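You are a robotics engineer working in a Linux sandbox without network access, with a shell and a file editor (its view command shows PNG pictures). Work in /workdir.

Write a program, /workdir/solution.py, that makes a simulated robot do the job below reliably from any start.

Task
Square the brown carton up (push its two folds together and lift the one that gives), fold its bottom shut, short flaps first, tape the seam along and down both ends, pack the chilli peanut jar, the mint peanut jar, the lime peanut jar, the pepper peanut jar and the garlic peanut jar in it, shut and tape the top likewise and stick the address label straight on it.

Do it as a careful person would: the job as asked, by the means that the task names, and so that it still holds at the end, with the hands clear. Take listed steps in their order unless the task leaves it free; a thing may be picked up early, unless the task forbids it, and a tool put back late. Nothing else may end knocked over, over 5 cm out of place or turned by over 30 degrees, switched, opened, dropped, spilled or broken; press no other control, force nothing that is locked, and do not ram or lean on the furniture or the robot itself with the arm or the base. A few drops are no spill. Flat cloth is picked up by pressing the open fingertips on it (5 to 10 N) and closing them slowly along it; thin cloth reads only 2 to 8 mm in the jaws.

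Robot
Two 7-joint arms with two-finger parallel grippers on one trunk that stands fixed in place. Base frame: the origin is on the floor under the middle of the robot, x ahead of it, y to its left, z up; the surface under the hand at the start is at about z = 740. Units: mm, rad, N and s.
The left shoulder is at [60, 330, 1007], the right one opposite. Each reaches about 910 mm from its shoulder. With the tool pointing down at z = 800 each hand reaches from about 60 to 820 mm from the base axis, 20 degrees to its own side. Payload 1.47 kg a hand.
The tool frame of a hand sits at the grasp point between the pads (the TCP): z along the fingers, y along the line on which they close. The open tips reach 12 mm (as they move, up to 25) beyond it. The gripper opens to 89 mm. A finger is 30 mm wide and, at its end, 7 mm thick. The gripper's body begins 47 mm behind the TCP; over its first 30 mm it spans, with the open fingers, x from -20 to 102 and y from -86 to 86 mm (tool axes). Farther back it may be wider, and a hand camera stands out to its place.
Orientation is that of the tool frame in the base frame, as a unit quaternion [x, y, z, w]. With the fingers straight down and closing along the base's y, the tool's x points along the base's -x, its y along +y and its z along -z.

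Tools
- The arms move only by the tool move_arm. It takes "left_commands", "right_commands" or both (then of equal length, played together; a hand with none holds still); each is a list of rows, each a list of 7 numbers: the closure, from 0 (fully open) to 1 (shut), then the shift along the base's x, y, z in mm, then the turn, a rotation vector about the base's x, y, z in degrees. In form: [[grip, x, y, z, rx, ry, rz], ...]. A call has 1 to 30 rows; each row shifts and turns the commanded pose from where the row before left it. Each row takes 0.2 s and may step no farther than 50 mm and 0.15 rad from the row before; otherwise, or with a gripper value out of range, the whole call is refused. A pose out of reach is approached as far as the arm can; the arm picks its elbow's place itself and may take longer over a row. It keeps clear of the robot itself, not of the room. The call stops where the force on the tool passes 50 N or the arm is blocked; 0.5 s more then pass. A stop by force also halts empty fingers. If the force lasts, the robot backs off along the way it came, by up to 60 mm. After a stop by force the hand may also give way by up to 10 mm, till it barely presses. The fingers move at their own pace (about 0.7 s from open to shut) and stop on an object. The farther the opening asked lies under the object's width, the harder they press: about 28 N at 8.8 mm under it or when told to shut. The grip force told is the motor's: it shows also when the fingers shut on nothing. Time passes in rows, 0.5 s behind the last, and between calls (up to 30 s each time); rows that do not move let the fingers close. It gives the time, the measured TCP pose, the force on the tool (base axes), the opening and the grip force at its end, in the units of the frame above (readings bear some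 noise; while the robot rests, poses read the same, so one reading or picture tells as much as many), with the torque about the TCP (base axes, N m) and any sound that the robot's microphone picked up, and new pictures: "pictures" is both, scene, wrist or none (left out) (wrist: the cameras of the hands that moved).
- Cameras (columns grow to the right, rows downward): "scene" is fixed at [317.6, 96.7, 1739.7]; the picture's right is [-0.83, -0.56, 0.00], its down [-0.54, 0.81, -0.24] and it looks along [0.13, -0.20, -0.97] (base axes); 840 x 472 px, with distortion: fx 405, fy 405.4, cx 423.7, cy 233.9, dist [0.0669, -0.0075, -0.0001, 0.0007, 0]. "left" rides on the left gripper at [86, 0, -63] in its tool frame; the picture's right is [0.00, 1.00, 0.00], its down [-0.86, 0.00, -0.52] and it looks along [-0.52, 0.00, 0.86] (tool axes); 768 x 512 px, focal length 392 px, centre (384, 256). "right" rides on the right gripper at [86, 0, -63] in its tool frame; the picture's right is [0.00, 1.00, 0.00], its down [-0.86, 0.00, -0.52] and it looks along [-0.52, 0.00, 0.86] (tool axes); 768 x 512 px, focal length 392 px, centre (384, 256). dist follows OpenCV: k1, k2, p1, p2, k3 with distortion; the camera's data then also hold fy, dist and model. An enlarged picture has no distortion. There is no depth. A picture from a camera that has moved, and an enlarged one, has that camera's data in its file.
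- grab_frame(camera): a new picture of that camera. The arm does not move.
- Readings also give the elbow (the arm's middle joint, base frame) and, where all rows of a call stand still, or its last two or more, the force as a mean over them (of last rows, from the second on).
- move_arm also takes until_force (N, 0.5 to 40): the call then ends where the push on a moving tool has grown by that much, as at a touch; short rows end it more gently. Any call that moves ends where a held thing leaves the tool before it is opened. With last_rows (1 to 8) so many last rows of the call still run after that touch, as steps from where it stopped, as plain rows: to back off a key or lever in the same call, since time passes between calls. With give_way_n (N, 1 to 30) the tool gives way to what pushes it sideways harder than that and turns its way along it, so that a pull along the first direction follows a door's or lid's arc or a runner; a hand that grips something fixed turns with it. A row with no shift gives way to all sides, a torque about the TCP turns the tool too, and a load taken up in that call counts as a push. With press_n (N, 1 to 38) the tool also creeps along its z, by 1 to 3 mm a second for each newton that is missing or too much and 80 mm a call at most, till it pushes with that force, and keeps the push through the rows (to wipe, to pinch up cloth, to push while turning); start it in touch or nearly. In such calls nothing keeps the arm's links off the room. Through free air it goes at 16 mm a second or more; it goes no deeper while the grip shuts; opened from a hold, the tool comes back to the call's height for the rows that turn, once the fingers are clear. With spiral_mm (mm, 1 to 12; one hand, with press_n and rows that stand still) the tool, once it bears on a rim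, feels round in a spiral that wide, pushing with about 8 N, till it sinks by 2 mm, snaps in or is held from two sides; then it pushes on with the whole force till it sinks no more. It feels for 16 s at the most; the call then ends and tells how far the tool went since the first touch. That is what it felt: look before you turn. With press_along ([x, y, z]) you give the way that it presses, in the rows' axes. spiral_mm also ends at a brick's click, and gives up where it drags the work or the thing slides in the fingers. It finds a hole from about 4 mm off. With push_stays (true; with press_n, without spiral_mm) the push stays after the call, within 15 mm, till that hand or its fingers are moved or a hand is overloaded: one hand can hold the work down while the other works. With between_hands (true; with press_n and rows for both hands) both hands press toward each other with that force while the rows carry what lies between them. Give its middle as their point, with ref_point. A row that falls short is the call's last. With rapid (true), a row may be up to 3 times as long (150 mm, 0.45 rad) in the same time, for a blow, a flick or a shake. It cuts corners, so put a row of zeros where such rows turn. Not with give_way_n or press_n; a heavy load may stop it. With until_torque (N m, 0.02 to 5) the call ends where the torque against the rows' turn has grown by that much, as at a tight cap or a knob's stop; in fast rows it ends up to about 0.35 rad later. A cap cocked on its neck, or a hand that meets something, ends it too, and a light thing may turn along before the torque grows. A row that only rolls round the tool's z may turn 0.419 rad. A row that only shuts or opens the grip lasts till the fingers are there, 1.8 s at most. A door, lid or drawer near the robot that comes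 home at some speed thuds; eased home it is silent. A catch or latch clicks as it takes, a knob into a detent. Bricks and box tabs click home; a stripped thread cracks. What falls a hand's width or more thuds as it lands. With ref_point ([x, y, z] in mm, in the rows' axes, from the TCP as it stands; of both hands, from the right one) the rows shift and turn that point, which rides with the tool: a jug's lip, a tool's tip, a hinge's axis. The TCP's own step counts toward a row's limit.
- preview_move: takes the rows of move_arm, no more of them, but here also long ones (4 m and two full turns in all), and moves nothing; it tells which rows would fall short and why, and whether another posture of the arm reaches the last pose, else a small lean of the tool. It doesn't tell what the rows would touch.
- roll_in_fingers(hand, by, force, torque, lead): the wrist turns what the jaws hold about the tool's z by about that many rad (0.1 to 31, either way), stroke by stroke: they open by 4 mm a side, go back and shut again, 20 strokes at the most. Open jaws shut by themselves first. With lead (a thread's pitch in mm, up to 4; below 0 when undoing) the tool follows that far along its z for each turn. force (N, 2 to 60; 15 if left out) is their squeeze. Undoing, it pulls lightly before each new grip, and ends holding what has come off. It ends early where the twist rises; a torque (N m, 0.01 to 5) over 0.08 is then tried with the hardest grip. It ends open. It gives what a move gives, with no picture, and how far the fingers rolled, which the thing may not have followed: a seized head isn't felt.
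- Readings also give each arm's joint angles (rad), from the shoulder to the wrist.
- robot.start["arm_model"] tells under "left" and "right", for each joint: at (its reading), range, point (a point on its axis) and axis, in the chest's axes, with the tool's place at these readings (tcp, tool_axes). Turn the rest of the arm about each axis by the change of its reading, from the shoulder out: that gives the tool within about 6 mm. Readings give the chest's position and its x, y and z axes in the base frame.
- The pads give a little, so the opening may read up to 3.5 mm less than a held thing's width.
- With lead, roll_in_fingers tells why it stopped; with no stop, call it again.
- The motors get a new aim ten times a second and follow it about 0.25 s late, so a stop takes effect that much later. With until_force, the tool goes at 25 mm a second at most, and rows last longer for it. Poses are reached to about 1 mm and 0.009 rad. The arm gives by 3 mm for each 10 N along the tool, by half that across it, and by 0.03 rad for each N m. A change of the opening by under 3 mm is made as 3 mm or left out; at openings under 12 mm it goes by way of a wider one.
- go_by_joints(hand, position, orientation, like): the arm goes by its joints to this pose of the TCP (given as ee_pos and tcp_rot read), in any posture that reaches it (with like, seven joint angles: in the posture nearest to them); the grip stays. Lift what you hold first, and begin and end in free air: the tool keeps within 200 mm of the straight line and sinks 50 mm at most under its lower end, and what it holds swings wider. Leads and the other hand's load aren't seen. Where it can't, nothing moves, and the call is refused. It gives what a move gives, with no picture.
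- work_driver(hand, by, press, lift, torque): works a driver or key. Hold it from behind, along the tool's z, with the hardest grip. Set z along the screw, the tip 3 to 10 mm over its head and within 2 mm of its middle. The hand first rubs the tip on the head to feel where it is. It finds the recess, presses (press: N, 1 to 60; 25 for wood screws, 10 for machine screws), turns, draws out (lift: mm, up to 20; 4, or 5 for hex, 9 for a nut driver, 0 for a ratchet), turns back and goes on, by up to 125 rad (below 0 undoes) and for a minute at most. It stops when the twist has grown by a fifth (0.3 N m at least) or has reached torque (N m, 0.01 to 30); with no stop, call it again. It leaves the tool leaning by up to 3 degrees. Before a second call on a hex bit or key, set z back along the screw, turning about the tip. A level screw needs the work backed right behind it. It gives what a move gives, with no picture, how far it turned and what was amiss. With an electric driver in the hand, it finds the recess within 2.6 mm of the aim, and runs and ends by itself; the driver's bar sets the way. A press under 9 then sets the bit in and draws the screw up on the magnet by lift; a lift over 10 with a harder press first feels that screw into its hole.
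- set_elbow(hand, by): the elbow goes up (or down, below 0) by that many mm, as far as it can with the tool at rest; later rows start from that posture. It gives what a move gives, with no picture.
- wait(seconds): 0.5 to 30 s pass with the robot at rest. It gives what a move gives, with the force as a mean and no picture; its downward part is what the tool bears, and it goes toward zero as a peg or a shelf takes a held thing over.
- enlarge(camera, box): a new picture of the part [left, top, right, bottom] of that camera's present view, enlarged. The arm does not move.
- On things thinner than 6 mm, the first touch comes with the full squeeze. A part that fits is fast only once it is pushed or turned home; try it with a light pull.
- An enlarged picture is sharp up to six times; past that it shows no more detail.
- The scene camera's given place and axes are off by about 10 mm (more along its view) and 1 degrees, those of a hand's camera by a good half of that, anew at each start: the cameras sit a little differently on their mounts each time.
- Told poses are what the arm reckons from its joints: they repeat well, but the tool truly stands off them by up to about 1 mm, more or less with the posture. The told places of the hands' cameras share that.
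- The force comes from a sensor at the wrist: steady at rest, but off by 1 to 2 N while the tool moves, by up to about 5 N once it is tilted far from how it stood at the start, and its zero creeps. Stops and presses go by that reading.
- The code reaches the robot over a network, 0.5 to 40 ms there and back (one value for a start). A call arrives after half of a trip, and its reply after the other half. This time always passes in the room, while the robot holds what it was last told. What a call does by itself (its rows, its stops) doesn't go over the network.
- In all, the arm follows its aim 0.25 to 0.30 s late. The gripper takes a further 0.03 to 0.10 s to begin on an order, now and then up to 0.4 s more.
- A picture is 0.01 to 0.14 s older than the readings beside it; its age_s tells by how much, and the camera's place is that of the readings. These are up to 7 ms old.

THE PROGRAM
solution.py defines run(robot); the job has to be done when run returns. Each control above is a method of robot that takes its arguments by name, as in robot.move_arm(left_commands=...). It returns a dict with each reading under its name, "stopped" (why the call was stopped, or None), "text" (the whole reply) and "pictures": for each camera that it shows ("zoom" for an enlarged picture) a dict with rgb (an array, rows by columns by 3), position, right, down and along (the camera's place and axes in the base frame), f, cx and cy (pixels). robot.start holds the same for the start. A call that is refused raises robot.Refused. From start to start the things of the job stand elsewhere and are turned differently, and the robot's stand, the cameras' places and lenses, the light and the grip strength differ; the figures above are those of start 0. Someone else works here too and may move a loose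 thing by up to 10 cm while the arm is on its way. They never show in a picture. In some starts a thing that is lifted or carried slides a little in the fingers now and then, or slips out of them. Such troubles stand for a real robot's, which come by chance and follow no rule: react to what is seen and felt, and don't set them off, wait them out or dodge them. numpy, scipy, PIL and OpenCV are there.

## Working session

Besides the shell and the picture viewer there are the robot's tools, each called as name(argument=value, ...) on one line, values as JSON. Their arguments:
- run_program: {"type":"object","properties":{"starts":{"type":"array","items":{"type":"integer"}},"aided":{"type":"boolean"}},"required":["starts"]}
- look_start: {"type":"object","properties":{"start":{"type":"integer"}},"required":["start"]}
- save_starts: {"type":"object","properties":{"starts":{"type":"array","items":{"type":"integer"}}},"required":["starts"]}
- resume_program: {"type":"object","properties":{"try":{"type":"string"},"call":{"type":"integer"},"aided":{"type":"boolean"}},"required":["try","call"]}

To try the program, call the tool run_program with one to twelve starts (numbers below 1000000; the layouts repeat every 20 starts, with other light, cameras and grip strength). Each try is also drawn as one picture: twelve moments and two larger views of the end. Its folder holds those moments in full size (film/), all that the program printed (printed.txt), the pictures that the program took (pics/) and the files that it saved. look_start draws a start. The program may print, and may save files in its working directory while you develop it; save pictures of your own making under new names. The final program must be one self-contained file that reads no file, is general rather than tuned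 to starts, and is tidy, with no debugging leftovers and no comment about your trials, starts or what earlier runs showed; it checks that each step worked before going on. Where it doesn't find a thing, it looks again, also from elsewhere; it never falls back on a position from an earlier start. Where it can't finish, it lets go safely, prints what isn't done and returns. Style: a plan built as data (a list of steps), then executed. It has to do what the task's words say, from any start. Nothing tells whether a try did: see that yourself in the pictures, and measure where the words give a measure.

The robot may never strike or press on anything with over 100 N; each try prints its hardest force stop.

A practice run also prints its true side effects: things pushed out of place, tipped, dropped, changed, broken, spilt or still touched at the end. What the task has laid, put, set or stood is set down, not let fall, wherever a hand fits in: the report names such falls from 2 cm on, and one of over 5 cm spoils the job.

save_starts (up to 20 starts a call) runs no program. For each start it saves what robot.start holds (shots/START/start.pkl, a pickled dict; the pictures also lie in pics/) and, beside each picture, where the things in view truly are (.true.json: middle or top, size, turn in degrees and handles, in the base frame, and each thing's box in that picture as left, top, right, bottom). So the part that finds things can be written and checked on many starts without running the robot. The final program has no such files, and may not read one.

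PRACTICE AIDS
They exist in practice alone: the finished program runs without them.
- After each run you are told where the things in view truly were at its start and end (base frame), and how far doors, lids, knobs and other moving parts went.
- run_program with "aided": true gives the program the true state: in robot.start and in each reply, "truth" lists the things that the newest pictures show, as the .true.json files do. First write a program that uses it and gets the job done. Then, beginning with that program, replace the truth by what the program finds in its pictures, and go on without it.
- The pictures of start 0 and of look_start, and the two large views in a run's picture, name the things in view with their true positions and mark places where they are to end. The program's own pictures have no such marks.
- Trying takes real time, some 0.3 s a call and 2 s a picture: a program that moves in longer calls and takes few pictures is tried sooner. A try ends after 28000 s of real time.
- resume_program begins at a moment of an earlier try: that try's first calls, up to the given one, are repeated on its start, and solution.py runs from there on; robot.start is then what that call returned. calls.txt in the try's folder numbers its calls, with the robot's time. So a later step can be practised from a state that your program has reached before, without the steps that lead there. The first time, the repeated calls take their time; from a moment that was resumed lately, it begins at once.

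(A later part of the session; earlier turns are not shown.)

```bash
cd /workdir; cat my/p1_eyes.py
```

```text
# ---------------------------------------------------------------- seeing

# Each colour as margins that are all positive for it; from log red/green, log blue/green and log brightness.
COLOURS = {
    'brown': lambda r, b, light: [(r - b - 0.21) / 0.15, (r + 0.08) / 0.1, (0.67 - r) / 0.1],
    'red': lambda r, b, light: [(r - 0.42) / 0.15, (b + 0.35) / 0.12, (0.33 - b) / 0.15],
    'green': lambda r, b, light: [(-0.42 - r - b) / 0.15, (-0.13 - r) / 0.1, (-0.07 - b) / 0.1],
    'yellow': lambda r, b, light: [(-0.82 - b) / 0.25, (0.33 - r) / 0.07],
    'purple': lambda r, b, light: [(r - 0.19) / 0.12, (b - 0.33) / 0.15],
    'dark': lambda r, b, light: [(-0.4 - light) / 0.3, (0.2 - np.hypot(r, b)) / 0.08],
    'grey': lambda r, b, light: [(0.25 - light) / 0.2, (0.22 - np.hypot(r, b)) / 0.08],
    'white': lambda r, b, light: [(light - 0.05) / 0.2, (0.22 - np.hypot(r, b)) / 0.08],
}


class View:
    """A picture of a hand's camera, corrected for the camera's offset on its mount and for its colour cast."""

    def __init__(self, picture, mount, cast=0):
        axes = np.stack([picture[k] for k in ('right', 'down', 'along')], 1)
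        self.rgb, self.f, self.middle = picture['rgb'], picture['f'], V(picture['cx'], picture['cy']) - 0.5
        self.place = picture['position'] + axes @ mount[:3]
        self.axes = axes @ Rotation.from_rotvec(mount[3:], degrees=True).as_matrix()
        self.logs, self.maps = np.log(cv2.GaussianBlur(self.rgb.astype(np.float32), (0, 0), 0.8) + 6) - np.float32(cast), {}

    def rays(self, pixels):
        rays = np.c_[(pixels - self.middle) / self.f, np.ones(len(pixels))] @ self.axes.T
        return rays / np.linalg.norm(rays, axis=1, keepdims=True)

    def pixels(self, points):
        """Where the points appear that lie ahead of the camera."""
        seen = (points - self.place) @ self.axes
        seen = seen[seen[:, 2] > 20]
        return self.middle + self.f * seen[:, :2] / seen[:, 2:]

    def plan(self, image, corner, size):
        """A level square of an image as seen from above, a pixel for each mm."""
        lens = V((self.f, 0, self.middle[0]), (0, self.f, self.middle[1]), (0, 0, 1))
        warp = lens @ self.axes.T @ np.c_[np.eye(3, 2), corner - self.place]
        return cv2.warpPerspective(image, warp, (size, size), flags=cv2.WARP_INVERSE_MAP | cv2.INTER_LINEAR,
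                                   borderMode=cv2.BORDER_REPLICATE)

    def trace(self, image, guess, reach):
        """The level line near a frame's x axis along which an image is brightest, as a frame, and the mean there."""
        line = np.linspace(-100, 100, 60)[:, None] * V(1, 0, 0)

        def mean(frame):
            return map_coordinates(image, self.pixels(frame.origin + line @ frame.R.T).T[::-1], order=1).mean()

        best = max((Frame(guess.point(0, v, 0), guess.yaw + yaw) for v in np.arange(-reach, reach, 0.5)
                    for yaw in np.arange(-7, 7, 0.25)), key=mean)
        return best, mean(best)

    def likeness(self, colour):
        """For each pixel: 1 where it has the colour, -1 where it has not."""
        if colour not in self.maps:
            r, g, b = self.logs.transpose(2, 0, 1)
            like = np.clip(np.min(COLOURS[colour](r - g, b - g, g - np.median(g)), 0), -1, 1)
            if colour == 'dark':    # leave out thin lines, and the fingers, which reach in from the lower edge
                like = cv2.morphologyEx(like, cv2.MORPH_OPEN, np.ones((7, 7)))
                blobs = cv2.connectedComponents((like > 0).astype(np.uint8))[1]
                like[np.isin(blobs, blobs[-1]) & (blobs > 0)] = -1
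            self.maps[colour] = like
        return self.maps[colour]

    def sums(self, colour, blur):
        """The likeness summed along the rows; with a blur, only its steps count."""
        if (colour, blur) not in self.maps:
            like = self.likeness(colour)
            steps = like - cv2.GaussianBlur(like, (0, 0), blur) if blur else like
            self.maps[colour, blur] = np.pad(np.cumsum(steps, 1), ((0, 0), (1, 0)))
        return self.maps[colour, blur]

    def cover(self, points, colour, blur=0):
        """The likeness summed over the outline of a convex body, and the outline's area in the picture."""
        pixels, (rows, columns) = self.pixels(points), self.rgb.shape[:2]
        if len(pixels) < 3:
            return np.zeros(2)
        hull = pixels[cv2.convexHull(pixels.astype(np.float32), returnPoints=False)[:, 0]]
        hull = np.roll(hull, -hull[:, 1].argmin(), 0)
        top, lowest = hull[0, 1], hull[:, 1].argmax()
        y = np.arange(max(0, round(top)), min(rows, round(hull[lowest, 1]) + 1))
        share = np.minimum(y + 0.5, hull[lowest, 1]) - np.maximum(y - 0.5, top)
        sums, ends = self.sums(colour, blur), []
        for side in (hull[:lowest + 1], np.vstack([hull[:1], hull[:lowest - 1:-1]])):
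            x = np.clip(np.interp(y, side[:, 1], side[:, 0]) + 0.5, 0, columns - 1e-3)
            k = x.astype(int)
            ends.append(np.stack([sums[y, k] + (x - k) * (sums[y, k + 1] - sums[y, k]), x]))
        return (ends[0] - ends[1]) @ share


CAMERA, CAMERA_TILT = V(86, 0, -63), 31                # in the tool's axes
OPEN_TIPS = V((15, -49.4, 12.2), (15, 49.4, 12.2))     # the edges of the open fingertips that face the camera


def fingers(pictures):
    """The pixels of each open finger: the fingers are what stays dark in all pictures."""
    grey = np.max([p['rgb'].mean(2) for p in pictures], 0)
    blobs = cv2.connectedComponents((grey < 1.6 * np.percentile(grey[-100:], 10)).astype(np.uint8))[1]
    return [blobs == np.bincount(side[side > 0]).argmax() for side in np.split(blobs[-1], 2)]


def tip_of(finger):
    rows, columns = np.nonzero(finger)
    top = np.sort(rows)[10]
    return V(columns[rows == top + 1].mean(), top - 0.5)


def colour_cast(pictures):
    """How far the colour of the grey fingers is from grey."""
    grey = np.any(fingers(pictures), 0)
    logs = np.log(np.mean([p['rgb'][grey] for p in pictures], (0, 1)) + 6)
    return logs - logs[1]


def calibrate(pictures, hand):
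    """A camera's offset on its mount (mm, degrees), from pictures of which the last was taken at the pose given.

    With the right offset the rays to matched features meet, and the fingertips appear where they are.
    """
    sift = cv2.SIFT_create(1500, contrastThreshold=0.02)
    features = [sift.detectAndCompute(cv2.cvtColor(p['rgb'], cv2.COLOR_RGB2GRAY), None) for p in pictures]
    pairs = []
    for i, j in combinations(range(len(pictures)), 2):
        (spots, marks), (other_spots, other_marks) = features[i], features[j]
        matches = np.array([(spots[a.queryIdx].pt, other_spots[a.trainIdx].pt)
                            for a, b in cv2.BFMatcher().knnMatch(marks, other_marks, k=2)
                            if a.distance < 0.7 * b.distance]).reshape(-1, 2, 2) - 0.25
        pairs.append((i, j, matches[np.linalg.norm(matches[:, 0] - matches[:, 1], axis=1) > 8]))
    seen_tips = V(*map(tip_of, fingers(pictures)))

    def misses(mount):
        views, found = [View(p, mount) for p in pictures], [mount / (6, 6, 6, 0.6, 0.6, 0.6) * 0.3]
        found.append(np.tile((views[-1].pixels(hand.p + OPEN_TIPS @ hand.R.T) - seen_tips).ravel(), 25) / 2)
        for i, j, matches in pairs:
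            base = unit(views[j].place - views[i].place)
            a, b = views[i].rays(matches[:, 0]), views[j].rays(matches[:, 1])
            spread = np.hypot(np.linalg.norm(np.cross(base, a), axis=1), np.linalg.norm(np.cross(base, b), axis=1))
            found.append(views[i].f * np.cross(a, b) @ base / spread)
        return np.concatenate(found)

    mount = np.zeros(6)
    for scale in (30, 8, 2, 0.7):
        mount = least_squares(misses, mount, loss='cauchy', f_scale=scale, x_scale=(6, 6, 6, 0.6, 0.6, 0.6)).x
    print('   mount', np.round(mount, 2).tolist(), int((np.abs(misses(mount)) < 1).sum()), np.round(misses(mount)[6:10] * 2, 1))  #dev
    return mount


def box(x, y, z, n=2):
    """Points on the edges of a box."""
    points = np.stack(np.meshgrid(*[np.linspace(*span, n) for span in (x, y)], z), -1).reshape(-1, 3)
    return points[np.isin(points[:, 0], x) | np.isin(points[:, 1], y)]


def drum(x, y, radius, z):
    return V(*[(x + radius * cos(a), y + radius * sin(a), h) for a in range(0, 360, 15) for h in z])


class Shape(namedtuple('Shape', 'name parts grain')):
    """A thing made of convex parts (colour, points); grain is the step of a search for it, in mm."""

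    least_fit = 0.25

    def locate(self, views, guess, reach, swing):
        """Searches round a guess, by reach (mm) and swing (degrees). Returns the best frame and its fit, up to 1."""
        radius = max(np.hypot(*points.T[:2]).max() for _, points in self.parts)
        per_mm = np.degrees(1 / radius) if swing else 0

        def frame(x):
            return Frame(guess.origin + (x[0], x[1], 0), guess.yaw + x[2] * per_mm)

        def covers(x, blur):
            f = frame(x)
            return V(*[sum(view.cover(f.origin + points @ f.R.T, colour, blur) for view in views)
                       for colour, points in self.parts])

        def steps(span):
            return np.linspace(-span, span, 2 * int(np.ceil(span / self.grain)) + 1)

        grid = product(steps(reach), steps(reach), steps(swing / per_mm if swing else 0))
        x = V(*max(grid, key=lambda x: covers(x, 50)[:, 0].sum()))
        for blur, size in ((20, self.grain / 2), (5, 1.5)):
            x = minimize(lambda x: -covers(x, blur)[:, 0].sum(), x, method='Nelder-Mead',
                         options=dict(initial_simplex=x + size * np.eye(4, 3), xatol=0.1, fatol=np.inf)).x
        likeness, area = covers(x, 0).T
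        return frame(x), (likeness / (area + 50)).min()


class Disc(namedtuple('Disc', 'name colour radius height')):
    """A thing known by its round, level top."""

    least_fit = 0.4

    def locate(self, views, guess, reach, swing):
        """Searches a plan view for a ring of edges round the colour. Returns the best frame and its fit, up to 1."""
        y, x = np.mgrid[-30:31, -30:31]
        ring = np.exp(-(np.hypot(x, y) - self.radius) ** 2 / 1.5)
        ring = ring * np.exp(2j * np.arctan2(y, x)) / ring.sum()
        inside = np.hypot(x, y) < self.radius - 3
        corner, size = guess.origin + (-reach - 30, -reach - 30, self.height), int(2 * reach + 61)
        fits = []
        for view in views:
            plan = view.plan(view.logs, corner, size)
            slope = cv2.Sobel(plan, -1, 1, 0) + 1j * cv2.Sobel(plan, -1, 0, 1)
            edges = (slope ** 2).sum(2) / ((np.abs(slope) ** 2).sum(2) + 0.15)
            roundness = cv2.filter2D(edges.real, -1, ring.real) + cv2.filter2D(edges.imag, -1, ring.imag)
            colour = cv2.filter2D(view.plan(view.likeness(self.colour), corner, size), -1, inside / inside.sum())
            fits.append(roundness * np.clip(colour + 0.4, 0, 1))
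        fit = np.mean(np.sort(fits, 0)[-2:], 0)[30:-30, 30:-30]
        row, column = np.unravel_index(fit.argmax(), fit.shape)
        return Frame(guess.origin + (column - reach, row - reach, 0), guess.yaw), fit.max()


def nodded(pose, target):
    """The pose, turned about the line on which the fingers close so that its camera looks toward the target."""
    x, _, z = (target - pose.p) @ pose.R - CAMERA
    return pose._replace(R=pose.R @ ry(np.clip(np.degrees(np.arctan2(x, z)) + CAMERA_TILT, -40, 40)))


class Job:
    """The robot, and what is known of the things."""

    def __init__(self, robot):
        self.robot, self.arms = robot, Arms(robot)
        self.mounts, self.casts, self.jars = {}, {}, {}
        self.carton = self.gun = self.gun_home = self.label = None
        self.skew = 0    # how the left hand is turned against the label

    def look(self, *hands):
        return [View(self.robot.grab_frame(camera=h)['pictures'][h], self.mounts[h], self.casts[h]) for h in hands]

    def find(self, shape, guess, *hands, reach=110, swing=20):
        """Looks for a thing round where it was last; if it is not seen, looks again from other places."""
        home = {h: self.arms.aim[h] for h in hands}
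        for shift in (None, (0, 0, 70), (-50, 0, 120), (50, 0, 120)):
            if shift:
                with suppress(OutOfReach):
                    self.arms.go(**{h: [nodded(pose.shifted(V(*shift)), guess.origin)] for h, pose in home.items()}, rest=1)
            frame, fit = shape.locate(self.look(*hands), guess, reach, swing)
            if fit > shape.least_fit:
                return frame
        raise Failed('the %s is not to be seen' % shape.name)

    def close_in(self, shape, frame, ways, eyes=None, **search):
        """Takes the hands up to a thing, until it is still seen where they went. ways(frame) gives their poses."""
        for _ in range(5):
            track = ways(frame)
            self.arms.go(**track, step=30, rest=1)
            self.arms.tare(*track)
            aimed, frame = frame, self.find(shape, frame, *(eyes or track), **search)
            if np.linalg.norm(frame.origin - aimed.origin) < 7 and abs(frame.yaw - aimed.yaw) < 4:
                return frame
        raise Failed('the %s does not stay in one place' % shape.name)
```

```bash
cd /workdir; cat my/p2_c.py my/p3_plan.py
```

```text
# ---------------------------------------------------------------- turning over, packing


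def quarter_turn(job, middle, there, roll, extent, name):
    """Clasps the carton by its end walls, lifts it, rolls it by a quarter turn and sets it down."""
    arms, style = job.arms, Clasp(45, DOWN, AHEAD)
    shape = Shape('carton', [('brown', box(extent[0], (-LONG - 2, LONG + 2), V(0, extent[1]) + TABLE - middle.origin[2], 5))], 20)

    def above(frame):
        return both_clasp([(frame.shifted(0, 0, 130), roll + 10)], END_WALL + 40, style)

    for h, (pose,) in above(middle).items():
        arms.swing(h, pose, POSTURES[h + name])
    middle = job.close_in(shape, middle, above)
    arms.go(**both_clasp([(middle, roll)], END_WALL + 16, style), step=20)
    move_clasped(arms, middle, there, roll, 90, TABLE + 178, END_WALL, style)
    arms.go(**both_clasp([(there.shifted(0, 0, 40), roll + 80)], END_WALL + 22, style), step=20)
    arms.go(**both_clasp([(there.at_height(TABLE + 230), roll + 70), (there.at_height(TABLE + 270), -30)], END_WALL + 40, style))


def turn_over(job):
    """Turns the carton onto its taped bottom, in two quarter turns about its long axis."""
    middle = Frame((*job.carton.origin[:2], TABLE + 130), job.carton.yaw + 90)
    lying = Frame((470, -218, TABLE + 97), 20)
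    quarter_turn(job, middle, lying, -40, ((-SHORT - 2, SHORT + 2), 198), ' at end')
    quarter_turn(job, lying, lying.at_height(TABLE + 68), -55, ((-130, 68), 197), ' at lying end')
    job.carton = Frame((*lying.origin[:2], UPRIGHT), lying.yaw - 90)


JAR_RADIUS, JAR_HEIGHT, JAR_GRIP = 26.0, 76.0, 48.0     # the TCP holds a jar this far over its foot
FLOOR = TABLE + 8
# Each jar's place in the carton: u, v, where the hand's camera faces (all in the carton's axes) and the hand's lean.
SLOTS = {
    'chilli': (73, 3, 167, -18),
    'mint': (0, 3, 15, 12),
    'lime': (-62, 4, 0, -10),
    'pepper': (31, 60, -90, -18),
    'garlic': (31, -49, 90, -11),
}
FACINGS = range(-195, 106, 15)     # where the left hand's camera can face


def upright_hand(p, facing, lean, opening):
    return Pose(V(*p), rz(facing + 180) @ ry(lean) @ DOWN, opening)


def hand_outline(opening):
    """Points on the fingers, the gripper's body and its camera, in the tool's axes."""
    y, z = opening / 2, tips(opening)
    boxes = [((-15, 15), (s * y, s * (y + 12)), (z - 45, z)) for s in (1, -1)]
    boxes += [((-12, 12), (s * y, s * (y + out)), (-70, front)) for out, front in ((18, -20), (31, -34), (45, -48)) for s in (1, -1)]
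    boxes += [((-25, 25), (-52, 52), (-130, -47)), ((75, 110), (-20, 20), (-100, -58)), ((-55, -28), (-20, 20), (-120, -82))]
    return np.vstack([np.stack(np.meshgrid(*[np.linspace(a, b, 5) for a, b in box]), -1).reshape(-1, 3) for box in boxes])


def best_facing(job, name, jar, lean, wanted):
    """The way to face at a jar that keeps the hand clear of the other jars and the carton."""
    outline = hand_outline(70)

    def merit(facing):
        pose = upright_hand(jar.origin + JAR_GRIP * UP, facing, lean, 70)
        points = pose.p + outline @ pose.R.T
        gaps = [(np.abs(frame.local(points)) - size).max(1).min() - 5
                for frame, size in ((job.carton, (LONG + 4, SHORT + 4, FLAP + 6)), (job.label.shifted(15, 0, -40), (75, 80, 42)))]
        for other, foot in job.jars.items():
            if other != name:
                d = points - foot.origin
                gaps.append(np.maximum(np.hypot(d[:, 0], d[:, 1]) - JAR_RADIUS, d[:, 2] - JAR_HEIGHT).min())
        return min(*gaps, 14) - 0.02 * abs(facing - wanted)

    print('   facing', name, wanted, max(FACINGS, key=merit), round(max(map(merit, FACINGS)), 1))  #dev
    return max(FACINGS, key=merit)


def clear_for_packing(job):
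    job.arms.shift('right', V(0, -120, 30))


def pack_jar(job, name):
    """Takes a jar from above, stands it at its place in the carton and looks that it stands there."""
    arms, lid, (u, v, turn, lean) = job.arms, LIDS[name], SLOTS[name]
    over, facing = UPRIGHT + FLAP + 35, None

    def hand(p, z, opening):
        return upright_hand((*p[:2], z + JAR_GRIP), facing, lean, opening)

    def swing_over(p):
        arms.rise('left', over + JAR_GRIP)
        arms.swing('left', hand(p, over, 0), POSTURES['over jars'] + np.radians(facing) * np.eye(7)[6])

    def above(jar):
        nonlocal facing
        if jar.origin[0] < TABLE_EDGE:
            raise Failed('the %s is not on the table' % lid.name)
        facing = best_facing(job, name, jar, lean, job.carton.yaw + turn)
        swing_over(jar.origin)
        return dict(left=[hand(jar.origin, jar.origin[2] + 90, 70)])

    job.jars[name] = job.close_in(lid, job.jars[name], above, swing=0)
    foot = job.jars[name].origin
    arms.move('left', hand(foot, foot[2] + 60, 70), hand(foot, foot[2], 70), step=12, rest=1)
    arms.grasp('left', lid.name, 2 * JAR_RADIUS)
    arms.move('left', hand(foot, foot[2] + 20, 0), step=8, rest=2)
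    show(arms, 'lifted', ['left'])
    facing, slot = job.carton.yaw + turn, job.carton.at_height(FLOOR).point(u, v, 0)
    swing_over(slot)
    seen, fit = standing(job.carton, FLAP).locate(job.look('left'), job.carton, 110, 20)
    if fit > 0.7 and np.linalg.norm(seen.origin - job.carton.origin) > 12:
        job.carton = seen
        facing, slot = seen.yaw + turn, seen.at_height(FLOOR).point(u, v, 0)
    arms.move('left', hand(slot, over, 0), hand(slot, FLOOR + 30, 0), step=15, rest=1)
    arms.tare('left')
    if not arms.move('left', hand(slot, FLOOR - 8, 0), step=3, until_force=3) and not DRY:
        raise Failed('the %s does not meet the floor of the carton' % lid.name)
    show(arms, 'touch', ['left'])
    arms.release('left', 60)
    arms.move('left', hand(slot, FLOOR + 60, 60), step=10)
    arms.move('left', hand(slot, over, 60), step=25, rest=1)
    job.find(lid, Frame(slot, 0), 'left', reach=24, swing=0)
    del job.jars[name]
# ---------------------------------------------------------------- the plan

Step = namedtuple('Step', 'goal action arguments tries', defaults=((), 1))


def shut_and_tape(side, leg):
    """The steps that shut one side; the tape reaches down each end by the leg."""
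    return [Step('square the carton for shutting its ' + side, carry_carton, (WORK,)),
            Step('fold its %s shut' % side, fold_flaps),
            Step('take the tape gun', take_gun, tries=3),
            Step('tape its ' + side, tape_seam, (leg,)),
            Step('put the tape gun back', put_gun_back)]


PLAN = [
    Step('find the things', survey),
    Step('open the flat carton', open_carton, tries=3),
    Step('stand it bottom up', stand_carton),
    *shut_and_tape('bottom', 50),
    Step('turn it over', turn_over),
    Step('draw it near the jars', carry_carton, (PACK,)),
    Step('make room for packing', clear_for_packing),
    *[Step('pack the %s peanut jar' % name, pack_jar, (name,), tries=3) for name in SLOTS],
    *shut_and_tape('top', 38),
    Step('peel the address label off its feeder', take_label, tries=3),
    Step('stick it on the carton', stick_label),
    Step('rub it down', rub_label),
]


def perform(job, step):
    for left in range(step.tries, 0, -1):
        try:
            return step.action(job, *step.arguments)
        except Missed as trouble:
            if left == 1:
                raise
            print('Trying again: %s.' % trouble)


def let_go(job):
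    """Sets down what the hands hold, opens them and lifts them clear."""
    arms = job.arms

    def set_down():
        if arms.holds['right'] == GUN.name:
            arms.rise('right', job.carton.origin[2] + 230)
            return put_gun_back(job)
        busy = [h for h in HANDS if arms.holds[h]]
        if busy:
            arms.go(**{h: [arms.aim[h].shifted((TABLE + 30 - arms.aim[h].p[2]) * UP)] for h in busy}, step=5, until_force=4)

    def open_fingers():
        for h in HANDS:
            arms.release(h, arms.opening(h) + 12)

    def lift():
        arms.go(**{h: [arms.aim[h].shifted(V(0, s * 15, 0)), arms.aim[h].shifted(V(0, s * 15, 120))]
                   for h, s in zip(HANDS, (1, -1))}, step=10, until_force=8)

    for action in (set_down, open_fingers, lift):
        with suppress(Failed, job.robot.Refused):
            action()


def run(robot):
    job = Job(robot)
    for k, step in enumerate(PLAN):
        try:
            perform(job, step)
        except (Failed, robot.Refused) as trouble:
            print('Stopped: %s.' % trouble)
            let_go(job)
            print('Not done: %s.' % '; '.join(later.goal for later in PLAN[k:]))
            return
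    print('The carton is packed, taped and labelled.')
```

```bash
cd /workdir; cat my/p2_a.py
```

```text
# ---------------------------------------------------------------- the carton

TABLE, TABLE_EDGE = 740.0, 295.0
LONG, SHORT = 117.0, 96.5      # from the carton's middle to the hinges of its short and long flaps
FLAP = 97.0
BOTTOM_UP, UPRIGHT = TABLE + 193.5, TABLE + 98.0   # height of the upper hinges
FOLD_A, FOLD_C = 115.0, -305.0  # the outer folds of the flat carton, from the middle of its lower long wall
WORK = Frame((510, -148, 0), -42)   # where both hands and the tape gun can get at the carton
PACK = Frame((435, -140, 0), -70)   # where the left hand reaches both it and the jars

POSTURES = {
    'left looking': (0.15, -0.4, 0.3, 2.08, 0.12, 1.45, -2.55),
    'right looking': (0.4, -0.25, 0.1, 1.92, 0.02, 1.56, -2.55),
    'lift fold': (0.54, 0.27, 0.2, 1.77, -0.21, 1.21, 0.49),
    'push fold': (0.17, -0.19, -0.3, 2.35, -0.4, 0.91, 1.13),
    'left at flap': (0.2, 0.3, 0.7, 1.6, 0.2, 1.2, -1.5),
    'right at flap': (0.05, 0.0, 0.1, 1.9, 0.08, 1.2, -0.7),
    'right folding': (0.04, 0.17, 0.12, 1.8, 0.08, 1.1, 2.4),
    'left at end': (0.7, -0.28, 0.3, 2.4, -1.4, 0.6, -0.5),
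    'left at lying end': (0.4, 0.0, 0.5, 2.4, -2.3, 0.5, 0.0),
    'right at lying end': (-0.3, 0.3, 0.0, 2.1, 0.6, 1.2, -1.3),
    'right at end': (-0.3, 0.75, 0.11, 1.43, 0.8, 1.53, -1.58),
    'over jars': (0.15, -0.1, 0.45, 1.92, 0.05, 1.3, 0.58),
    'with label': (0.55, 0.45, 0.2, 2.2, 0.8, -0.75, 1.2),
    'at feeder': (0.4, 0.45, 0.0, 1.55, 0.4, 0.9, 2.0),
    'over label': (0.2, 0.05, 0.05, 1.9, 0.0, 1.2, 0.95),
    'over gun': (-0.3, -0.3, -0.25, 2.45, 0.2, 0.65, 2.4),
}

FLAT_CARTON = Shape('flat carton', [('brown', box((-146, 146), (-306, 114), (1, 8)))], 20)
GUN_ROLL = (130, 27)     # the middle of the tape roll, from the gun's handle
GUN = Shape('tape gun', [('red', box((-57.5, 69), (-10, 10), (-13, 13.5))), ('red', drum(*GUN_ROLL, 37, (26,)))], 14)
LABEL = Shape('address label', [('white', box((-57.5, 57.5), (-46, 46), (0,)))], 12)
LIDS = {name: Disc(name + ' jar', colour, 23.3, 76) for name, colour in
        dict(chilli='red', mint='green', lime='yellow', pepper='grey', garlic='purple').items()}
SURVEY = [  # for each hand: its place, its turn about the vertical and its lean
    (((390, 160, 1080), 5, 0), ((400, -150, 1080), -5, 8)),
    (((480, 180, 1060), 15, 25), ((520, -260, 1040), -15, -5)),
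    (((560, 60, 1060), 50, 5), ((560, -380, 1060), -45, 22)),
    (((620, 130, 1040), 95, 28), ((600, -330, 1050), -70, 0)),
    (((620, 110, 1060), 140, 5), ((620, -400, 1060), -120, 22)),
]


def standing(carton, top):
    """The squared carton, from the table up to a height over its upper hinges."""
    return Shape('carton', [('brown', box((-LONG - 2, LONG + 2), (-SHORT - 2, SHORT + 2), (TABLE - carton.origin[2], top), 5))], 20)


def survey(job):
    """Looks over the table from several sides, which calibrates the cameras, and finds the things."""
    arms, shots = job.arms, []
    stations = [{h: Pose(V(*p), rz(yaw) @ ry(lean) @ DOWN, JAWS) for h, (p, yaw, lean) in zip(HANDS, pair)} for pair in SURVEY]
    for h in HANDS:
        arms.swing(h, stations[0][h], POSTURES[h + ' looking'])
    for poses in stations:
        arms.go(**{h: [pose] for h, pose in poses.items()}, rest=2, pictures='wrist')
        shots.append(arms.reply['pictures'])
    views = {}
    for h in HANDS:
        pictures = [shot[h] for shot in shots]
        job.mounts[h] = calibrate(pictures, Pose(arms.place(h), arms.axes(h), JAWS))
        job.casts[h] = colour_cast(pictures)
        views[h] = [View(p, job.mounts[h], job.casts[h]) for p in pictures]

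    def spot(shape, hand, middle, reach, swing):
        frame, fit = shape.locate(views[hand][:4], Frame(middle, 0), reach, swing)
        return frame if fit > shape.least_fit else job.find(shape, Frame(middle, 0), hand, reach=reach, swing=swing)

    job.carton = spot(FLAT_CARTON, 'right', (480, -140, TABLE), 100, 40)
    job.gun = spot(GUN, 'right', (410, -540, TABLE + 29), 90, 30)
    job.label = spot(LABEL, 'left', (690, 100, TABLE + 75), 80, 40)
    job.jars = {name: spot(lid, 'left', (460, 130, TABLE + 10), 160, 0) for name, lid in LIDS.items()}


def free_lane(flat, gun):
    """How far from the middle of the folds the fingers must work to stay clear of the tape roll."""
    x, y, _ = flat.local(gun.point(*GUN_ROLL, 0))
    return max(range(-30, 31, 5), key=lambda lane: min(np.hypot(x - lane, y - FOLD_C + 41), 76) - 0.01 * abs(lane))


def open_carton(job):
    """Pushes the two folds together, lifts the one that gives and bends the tube past square, so that it stays open."""
    arms, flat, lane = job.arms, job.carton, 0

    def pusher(y, z, lean, edge=-15):
        return flat.hand((lane, y, z), rx(lean - 90) @ ACROSS, part=(edge, 0, tips(0)))

    def lifter(y, z, lean=12):
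        return flat.hand((lane, y, z), rx(lean) @ AHEAD, part=(0, 6.5, tips(0)))

    def fold_c(angle):
        return FOLD_C + min(135, 220 * (1 - cos(angle)))

    def push(angle, squeeze):
        return pusher(fold_c(angle) - 1 + squeeze, np.interp(angle, [20, 40, 60, 90], [0.5, 4, 7, 14]),
                      np.interp(angle, [35, 60, 90], [72, 88, 120]))

    def lift(angle, squeeze):
        arm = 230 - squeeze
        return lifter(fold_c(angle) + 193 + arm * cos(angle), 3 + arm * sin(angle) - np.interp(angle, [0, 50, 70], [9, 7, 8]),
                      np.interp(angle, [50, 90], [12, 2]))

    def top(angle, dz):
        return pusher(fold_c(90) + 135 + 230 * cos(angle), 5 + 230 * sin(angle) + dz, 122, 15)

    def over_folds(frame):
        nonlocal flat
        flat = frame
        return dict(left=[lifter(FOLD_A + 12, 105)], right=[pusher(FOLD_C - 12, 105, 72)])

    arms.go(left=[arms.aim['left'].opened(0)], right=[arms.aim['right'].opened(0)])
    arms.swing('left', lifter(FOLD_A + 14, 220), POSTURES['lift fold'])
    arms.swing('right', pusher(FOLD_C - 14, 220, 72), POSTURES['push fold'])
    flat = job.close_in(FLAT_CARTON, flat, over_folds)
    lane = free_lane(flat, job.gun)
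    print('   lane', lane)  #dev
    arms.go(**over_folds(flat))
    arms.go(left=[lifter(FOLD_A + 12, 20)], right=[pusher(FOLD_C - 12, 20, 72)], step=20)
    arms.tare(*HANDS)
    arms.go(left=[lifter(FOLD_A + 12, 2.5)], right=[pusher(FOLD_C - 12, 2, 72)], step=8)
    squeeze = 7
    for _ in range(4):
        arms.go(left=[lift(2, squeeze)], right=[push(2, squeeze)], step=4, rest=2)
        missing = 18 - arms.force('left') @ flat.R[:, 1]
        show(arms, 'squeeze %.1f' % squeeze, K=flat)
        if abs(missing) < 2:
            break
        squeeze += np.clip(0.5 * missing, -4, 4)
    along = squeeze
    for angle in range(10, 91, 10):
        squeeze = np.interp(angle, [10, 40], [squeeze, 3])
        arms.go(left=[lift(angle - 5, along), lift(angle, along)], right=[push(angle - 5, squeeze), push(angle, squeeze)],
                step=10, rest=1)
        show(arms, 'lift %d' % angle, K=flat)
        if angle >= 40 and np.linalg.norm(arms.force('right')) > 20:
            arms.go(left=[lift(a, along) for a in range(angle, 0, -10)], right=[push(a, 0) for a in range(angle, 0, -10)], step=10)
            arms.go(left=[lift(2, -10), lifter(FOLD_A + 12, 105)], right=[push(2, -10), pusher(FOLD_C - 12, 105, 72)], step=15)
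            job.carton = flat
            raise Missed('the fold does not give')
        wanted = np.interp(angle, [10, 30, 50, 70], [10, 5, 5, 6])
        along += 0.5 * (wanted - arms.force('left') @ flat.R @ V(0, cos(angle), sin(angle)))
    show(arms, 'along %.1f' % along, K=flat)

    aside = arms.aim['right'].shifted(flat.R @ V(0, -25, 15))
    arms.move('right', aside, aside.shifted(flat.R @ V(0, -25, 245)), top(90, 25), top(90, 12))
    arms.tare('right')
    if not arms.move('right', top(90, -12), step=4, until_force=3) and not DRY:
        raise Failed('the carton did not rise')
    dz = arms.place('right')[2] - top(90, 0).p[2] - 3
    if DRY: dz = -3  #dev
    arms.move('right', top(90, dz), rest=1)
    aside = arms.aim['left'].shifted(flat.R @ V(0, 30, 15))
    arms.move('left', aside, aside.shifted(flat.R @ V(0, 60, 0)))
    for angle in (100, 110, 120, 127, 115, 100, 91):
        arms.move('right', top(angle, dz), step=10, rest=1)
        dz += 0.25 * (arms.force('right')[2] - 5)
    job.carton = flat.shifted(0, fold_c(90) + 95, LONG + 1)


Clasp = namedtuple('Clasp', 'droop left right')    # how far the hands point down, and where their cameras face


def clasp(hand, middle, roll, half, style):
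    """A shut fingertip against one of two opposite walls; the walls face along the frame's y."""
    s, R = 1 if hand == 'left' else -1, getattr(style, hand)
    return middle.hand((0, s * half, 0), ry(roll) @ rx(s * (style.droop - 90)) @ R, part=(0, s * 6.5 * -R[1, 1], tips(0)))


def both_clasp(stations, half, style):
    return {h: [clasp(h, middle, roll, half, style) for middle, roll in stations] for h in HANDS}


def squeeze_walls(arms, middle, roll, half, style, force=7):
    """Closes both hands on two walls; returns the half distance at which they press with the force given."""
    arms.tare(*HANDS)
    for _ in range(6):
        arms.go(**both_clasp([(middle, roll)], half, style), step=4, rest=2)
        missing = force - (arms.force('left') - arms.force('right')) @ middle.R[:, 1] / 2
        show(arms, 'half %.1f' % half, K=middle)
        if abs(missing) < 1.2 or DRY:
            return half
        half -= np.clip(0.5 * missing, -3, 3)
    raise Failed('the carton is not between the hands')


def move_clasped(arms, middle, there, roll, turn, height, half, style):
    """Clasps the carton, lifts its middle to a height, rolls it by the turn on its way, sets it down and lets go."""
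    pressing = squeeze_walls(arms, middle, roll, half - 3, style)
    start, end = middle.at_height(height), there.at_height(height)
    way = [(start.toward(end, t), roll + turn * t) for t in (0, 0.5, 1)] + [(there.shifted(0, 0, 15), roll + turn)]
    arms.holds = dict.fromkeys(HANDS, 'carton')
    arms.go(**both_clasp(way, pressing, style), step=15, turn=4.5)
    arms.holds = dict.fromkeys(HANDS)
    arms.go(**both_clasp([(there, roll + turn)], pressing, style), step=5, rest=1)
    show(arms, 'down', K=there)
    arms.go(**both_clasp([(there, roll + turn)], half + 7, style), step=5)


def stand_carton(job):
    """Takes the lying tube between both hands, lays it straight ahead and stands it with its bottom flaps up."""
    arms, middle, style = job.arms, job.carton, Clasp(35, AHEAD, AHEAD)
    lying, upright = Frame((490, -175, middle.origin[2]), -3), Frame((490, -170, TABLE + 148), -18)
    arms.move('left', clasp('left', middle.shifted(0, 0, 60), 15, 130, style), clasp('left', middle, 15, 110, style))
    arms.move('left', clasp('left', middle, 15, SHORT + 2, style), step=4)
    above = arms.aim['right'].shifted(30 * UP)
    arms.move('right', above, above.shifted(middle.R @ V(0, -200, 0)),
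              clasp('right', middle.shifted(0, 0, 100), 15, 140, style), clasp('right', middle, 15, 112, style))
    move_clasped(arms, middle, lying, 15, 0, TABLE + 135, SHORT, style)
    arms.go(**both_clasp([(lying, -40)], SHORT + 7, style))
    move_clasped(arms, lying, upright, -40, 90, TABLE + 198, SHORT, style)
    arms.go(**both_clasp([(upright, 50)], 120, style), step=8)
    arms.go(**both_clasp([(upright.shifted(0, 0, 40), 10), (upright.shifted(0, 0, 190), -10)], 150, style))
    job.carton = upright.at_height(BOTTOM_UP)


def carry_carton(job, place):
    """Pinches both short flaps, which squares the carton, and takes it to the place given."""
    arms, shape = job.arms, standing(job.carton, FLAP)
    goal = place.at_height(job.carton.origin[2])

    def pinch(*stations):
        return {h: [frame.hand((u, 0, height), R, opening, part=(0, 0, 0)) for frame, height, opening in stations]
                for h, u, R in (('left', -LONG, rx(-22) @ ACROSS), ('right', LONG, rx(8) @ rz(180) @ ACROSS))}

    for h, (pose,) in pinch((job.carton, 190, 0)).items():
        arms.swing(h, pose, POSTURES[h + ' at flap'])
    for _ in range(3):
        carton = job.close_in(shape, job.carton, lambda frame: pinch((frame, 170, 56)))
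        arms.go(**pinch((carton, 130, 56), (carton, 76, 56)), step=20)
        arms.go(**pinch((carton, 76, 0)))
        show(arms, 'pinched', K=carton)
        if all(arms.opening(h) > 1.5 for h in HANDS) or DRY:
            arms.go(**pinch(*[(carton.toward(goal, t), 82, 0) for t in np.linspace(0, 1, 5)], (goal, 76, 0)), step=10, turn=3, rest=1)
            carton = goal
        show(arms, 'drawn', K=goal)
        arms.go(**pinch((carton, 76, 30)))
        arms.go(**pinch((carton, 130, 30), (carton, 170, 56)), rest=1)
        job.carton = job.find(shape, carton, *HANDS)
        if np.linalg.norm(job.carton.origin - goal.origin) < 14 and abs(job.carton.yaw - goal.yaw) < 6:
            return
    raise Failed('the carton is not at its place')


def on_flap(carton, hinge, inward, R, angle, radius, gap=0, shift=(0, 0, 0), opening=0):
    """The fingertips' end face on a flap that is folded in by the angle given, its middle that far from the hinge."""
    inward = V(*inward)
    along, normal = inward * sin(angle) + UP * cos(angle), UP * sin(angle) - inward * cos(angle)
    corner = min((R @ V(i * 15, j * 6.5, 0) for i in (1, -1) for j in (1, -1)), key=lambda p: p @ (normal - 0.05 * inward))
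    face = unit(np.cross(np.cross(along, normal), R[:, 2]))
    face *= np.sign(face @ (inward + UP))
    p = V(*hinge) + along * (radius + corner @ (face - along)) + normal * (2 + gap - corner @ normal) + V(*shift)
    return carton.hand(p, R, opening)


HOLD_U = -62


def fold_flaps(job):
    """Folds the short flaps, then the long ones. The left hand stays across the seam."""
    arms, carton = job.arms, job.carton

    def far_short(angle, gap=0, up=0, opening=0):
        R = rx(np.interp(angle, [52, 66, 85], [0, 14, 25])) @ ACROSS
        return on_flap(carton, (LONG, -14, 0), (-1, 0, 0), R, angle, 60, gap, (-0.76 * opening, 0, up), opening)

    def near_short(angle, gap=0, up=0):
        return on_flap(carton, (-LONG, 4, 0), (1, 0, 0), rx(-16) @ ry(-27) @ ACROSS, angle, 62, gap, (0, 0, up))

    def left_long(angle, gap=0, up=0, slide=0):
        R = rx(-35 * (1 - slide)) @ ry(-15 * slide) @ ACROSS
        return on_flap(carton, (HOLD_U - 10 * (1 - slide), SHORT, 3), (0, -1, 0), R, angle, 64, gap, (0, -32.5 * slide, up))

    def right_long(angle, gap=0, up=0):
        return on_flap(carton, (45, -SHORT, 3), (0, 1, 0), rx(25) @ ry(10) @ ACROSS, angle, 66, gap, (0, 0, up))

    arms.swing('right', far_short(0, 18, 100), POSTURES['right folding'])
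    arms.go(left=[near_short(0, 18, 65)], right=[far_short(0, 18, 65)])
    arms.go(left=[near_short(0, 15)], right=[far_short(0, 15)], step=20)
    arms.tare(*HANDS)
    for angles in (range(5, 46, 5), range(50, 91, 5)):
        arms.go(left=[near_short(a) for a in angles], right=[far_short(a) for a in angles], step=8, turn=4, rest=1)
        show(arms, 'short', K=carton)
    arms.go(left=[near_short(96)], right=[far_short(90, 2)] + [far_short(90, 3, 0, w) for w in range(12, 73, 10)]
            + [far_short(90, -3, 0, 72)], rest=1)
    show(arms, 'spread', K=carton)

    here = arms.aim['left']
    arms.move('left', here.shifted(carton.R @ V(-25, 10, 50)), here.shifted(carton.R @ V(-25, 40, 115)),
              left_long(0, 20, 60), left_long(0, 12))
    arms.move('left', *[left_long(a) for a in range(10, 81, 10)], step=8, rest=1)
    show(arms, 'left long', K=carton)
    here = arms.aim['right']
    arms.go(left=[left_long(80), left_long(80), left_long(90, -7)],
            right=[here.shifted(carton.R @ V(0, -20, 45)), here.shifted(carton.R @ V(0, -50, 130)),
                   right_long(0, 25, 60), right_long(0, 12)])
    arms.move('right', *[right_long(a) for a in range(10, 91, 10)], step=8, rest=1)
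    show(arms, 'right long', K=carton)
    arms.go(left=[left_long(90, 1, slide=t) for t in (0, 0.25, 0.5, 0.75, 1)] + [left_long(90, -7, slide=1)],
            right=[right_long(90, -5)], turn=5, rest=2)
    arms.press('left', -UP, 18)
    show(arms, 'held', K=carton)
    arms.move('right', right_long(90, 30), right_long(90, 30).shifted(carton.R @ V(30, -110, 110)))
    show(arms, 'right off', K=carton)
```

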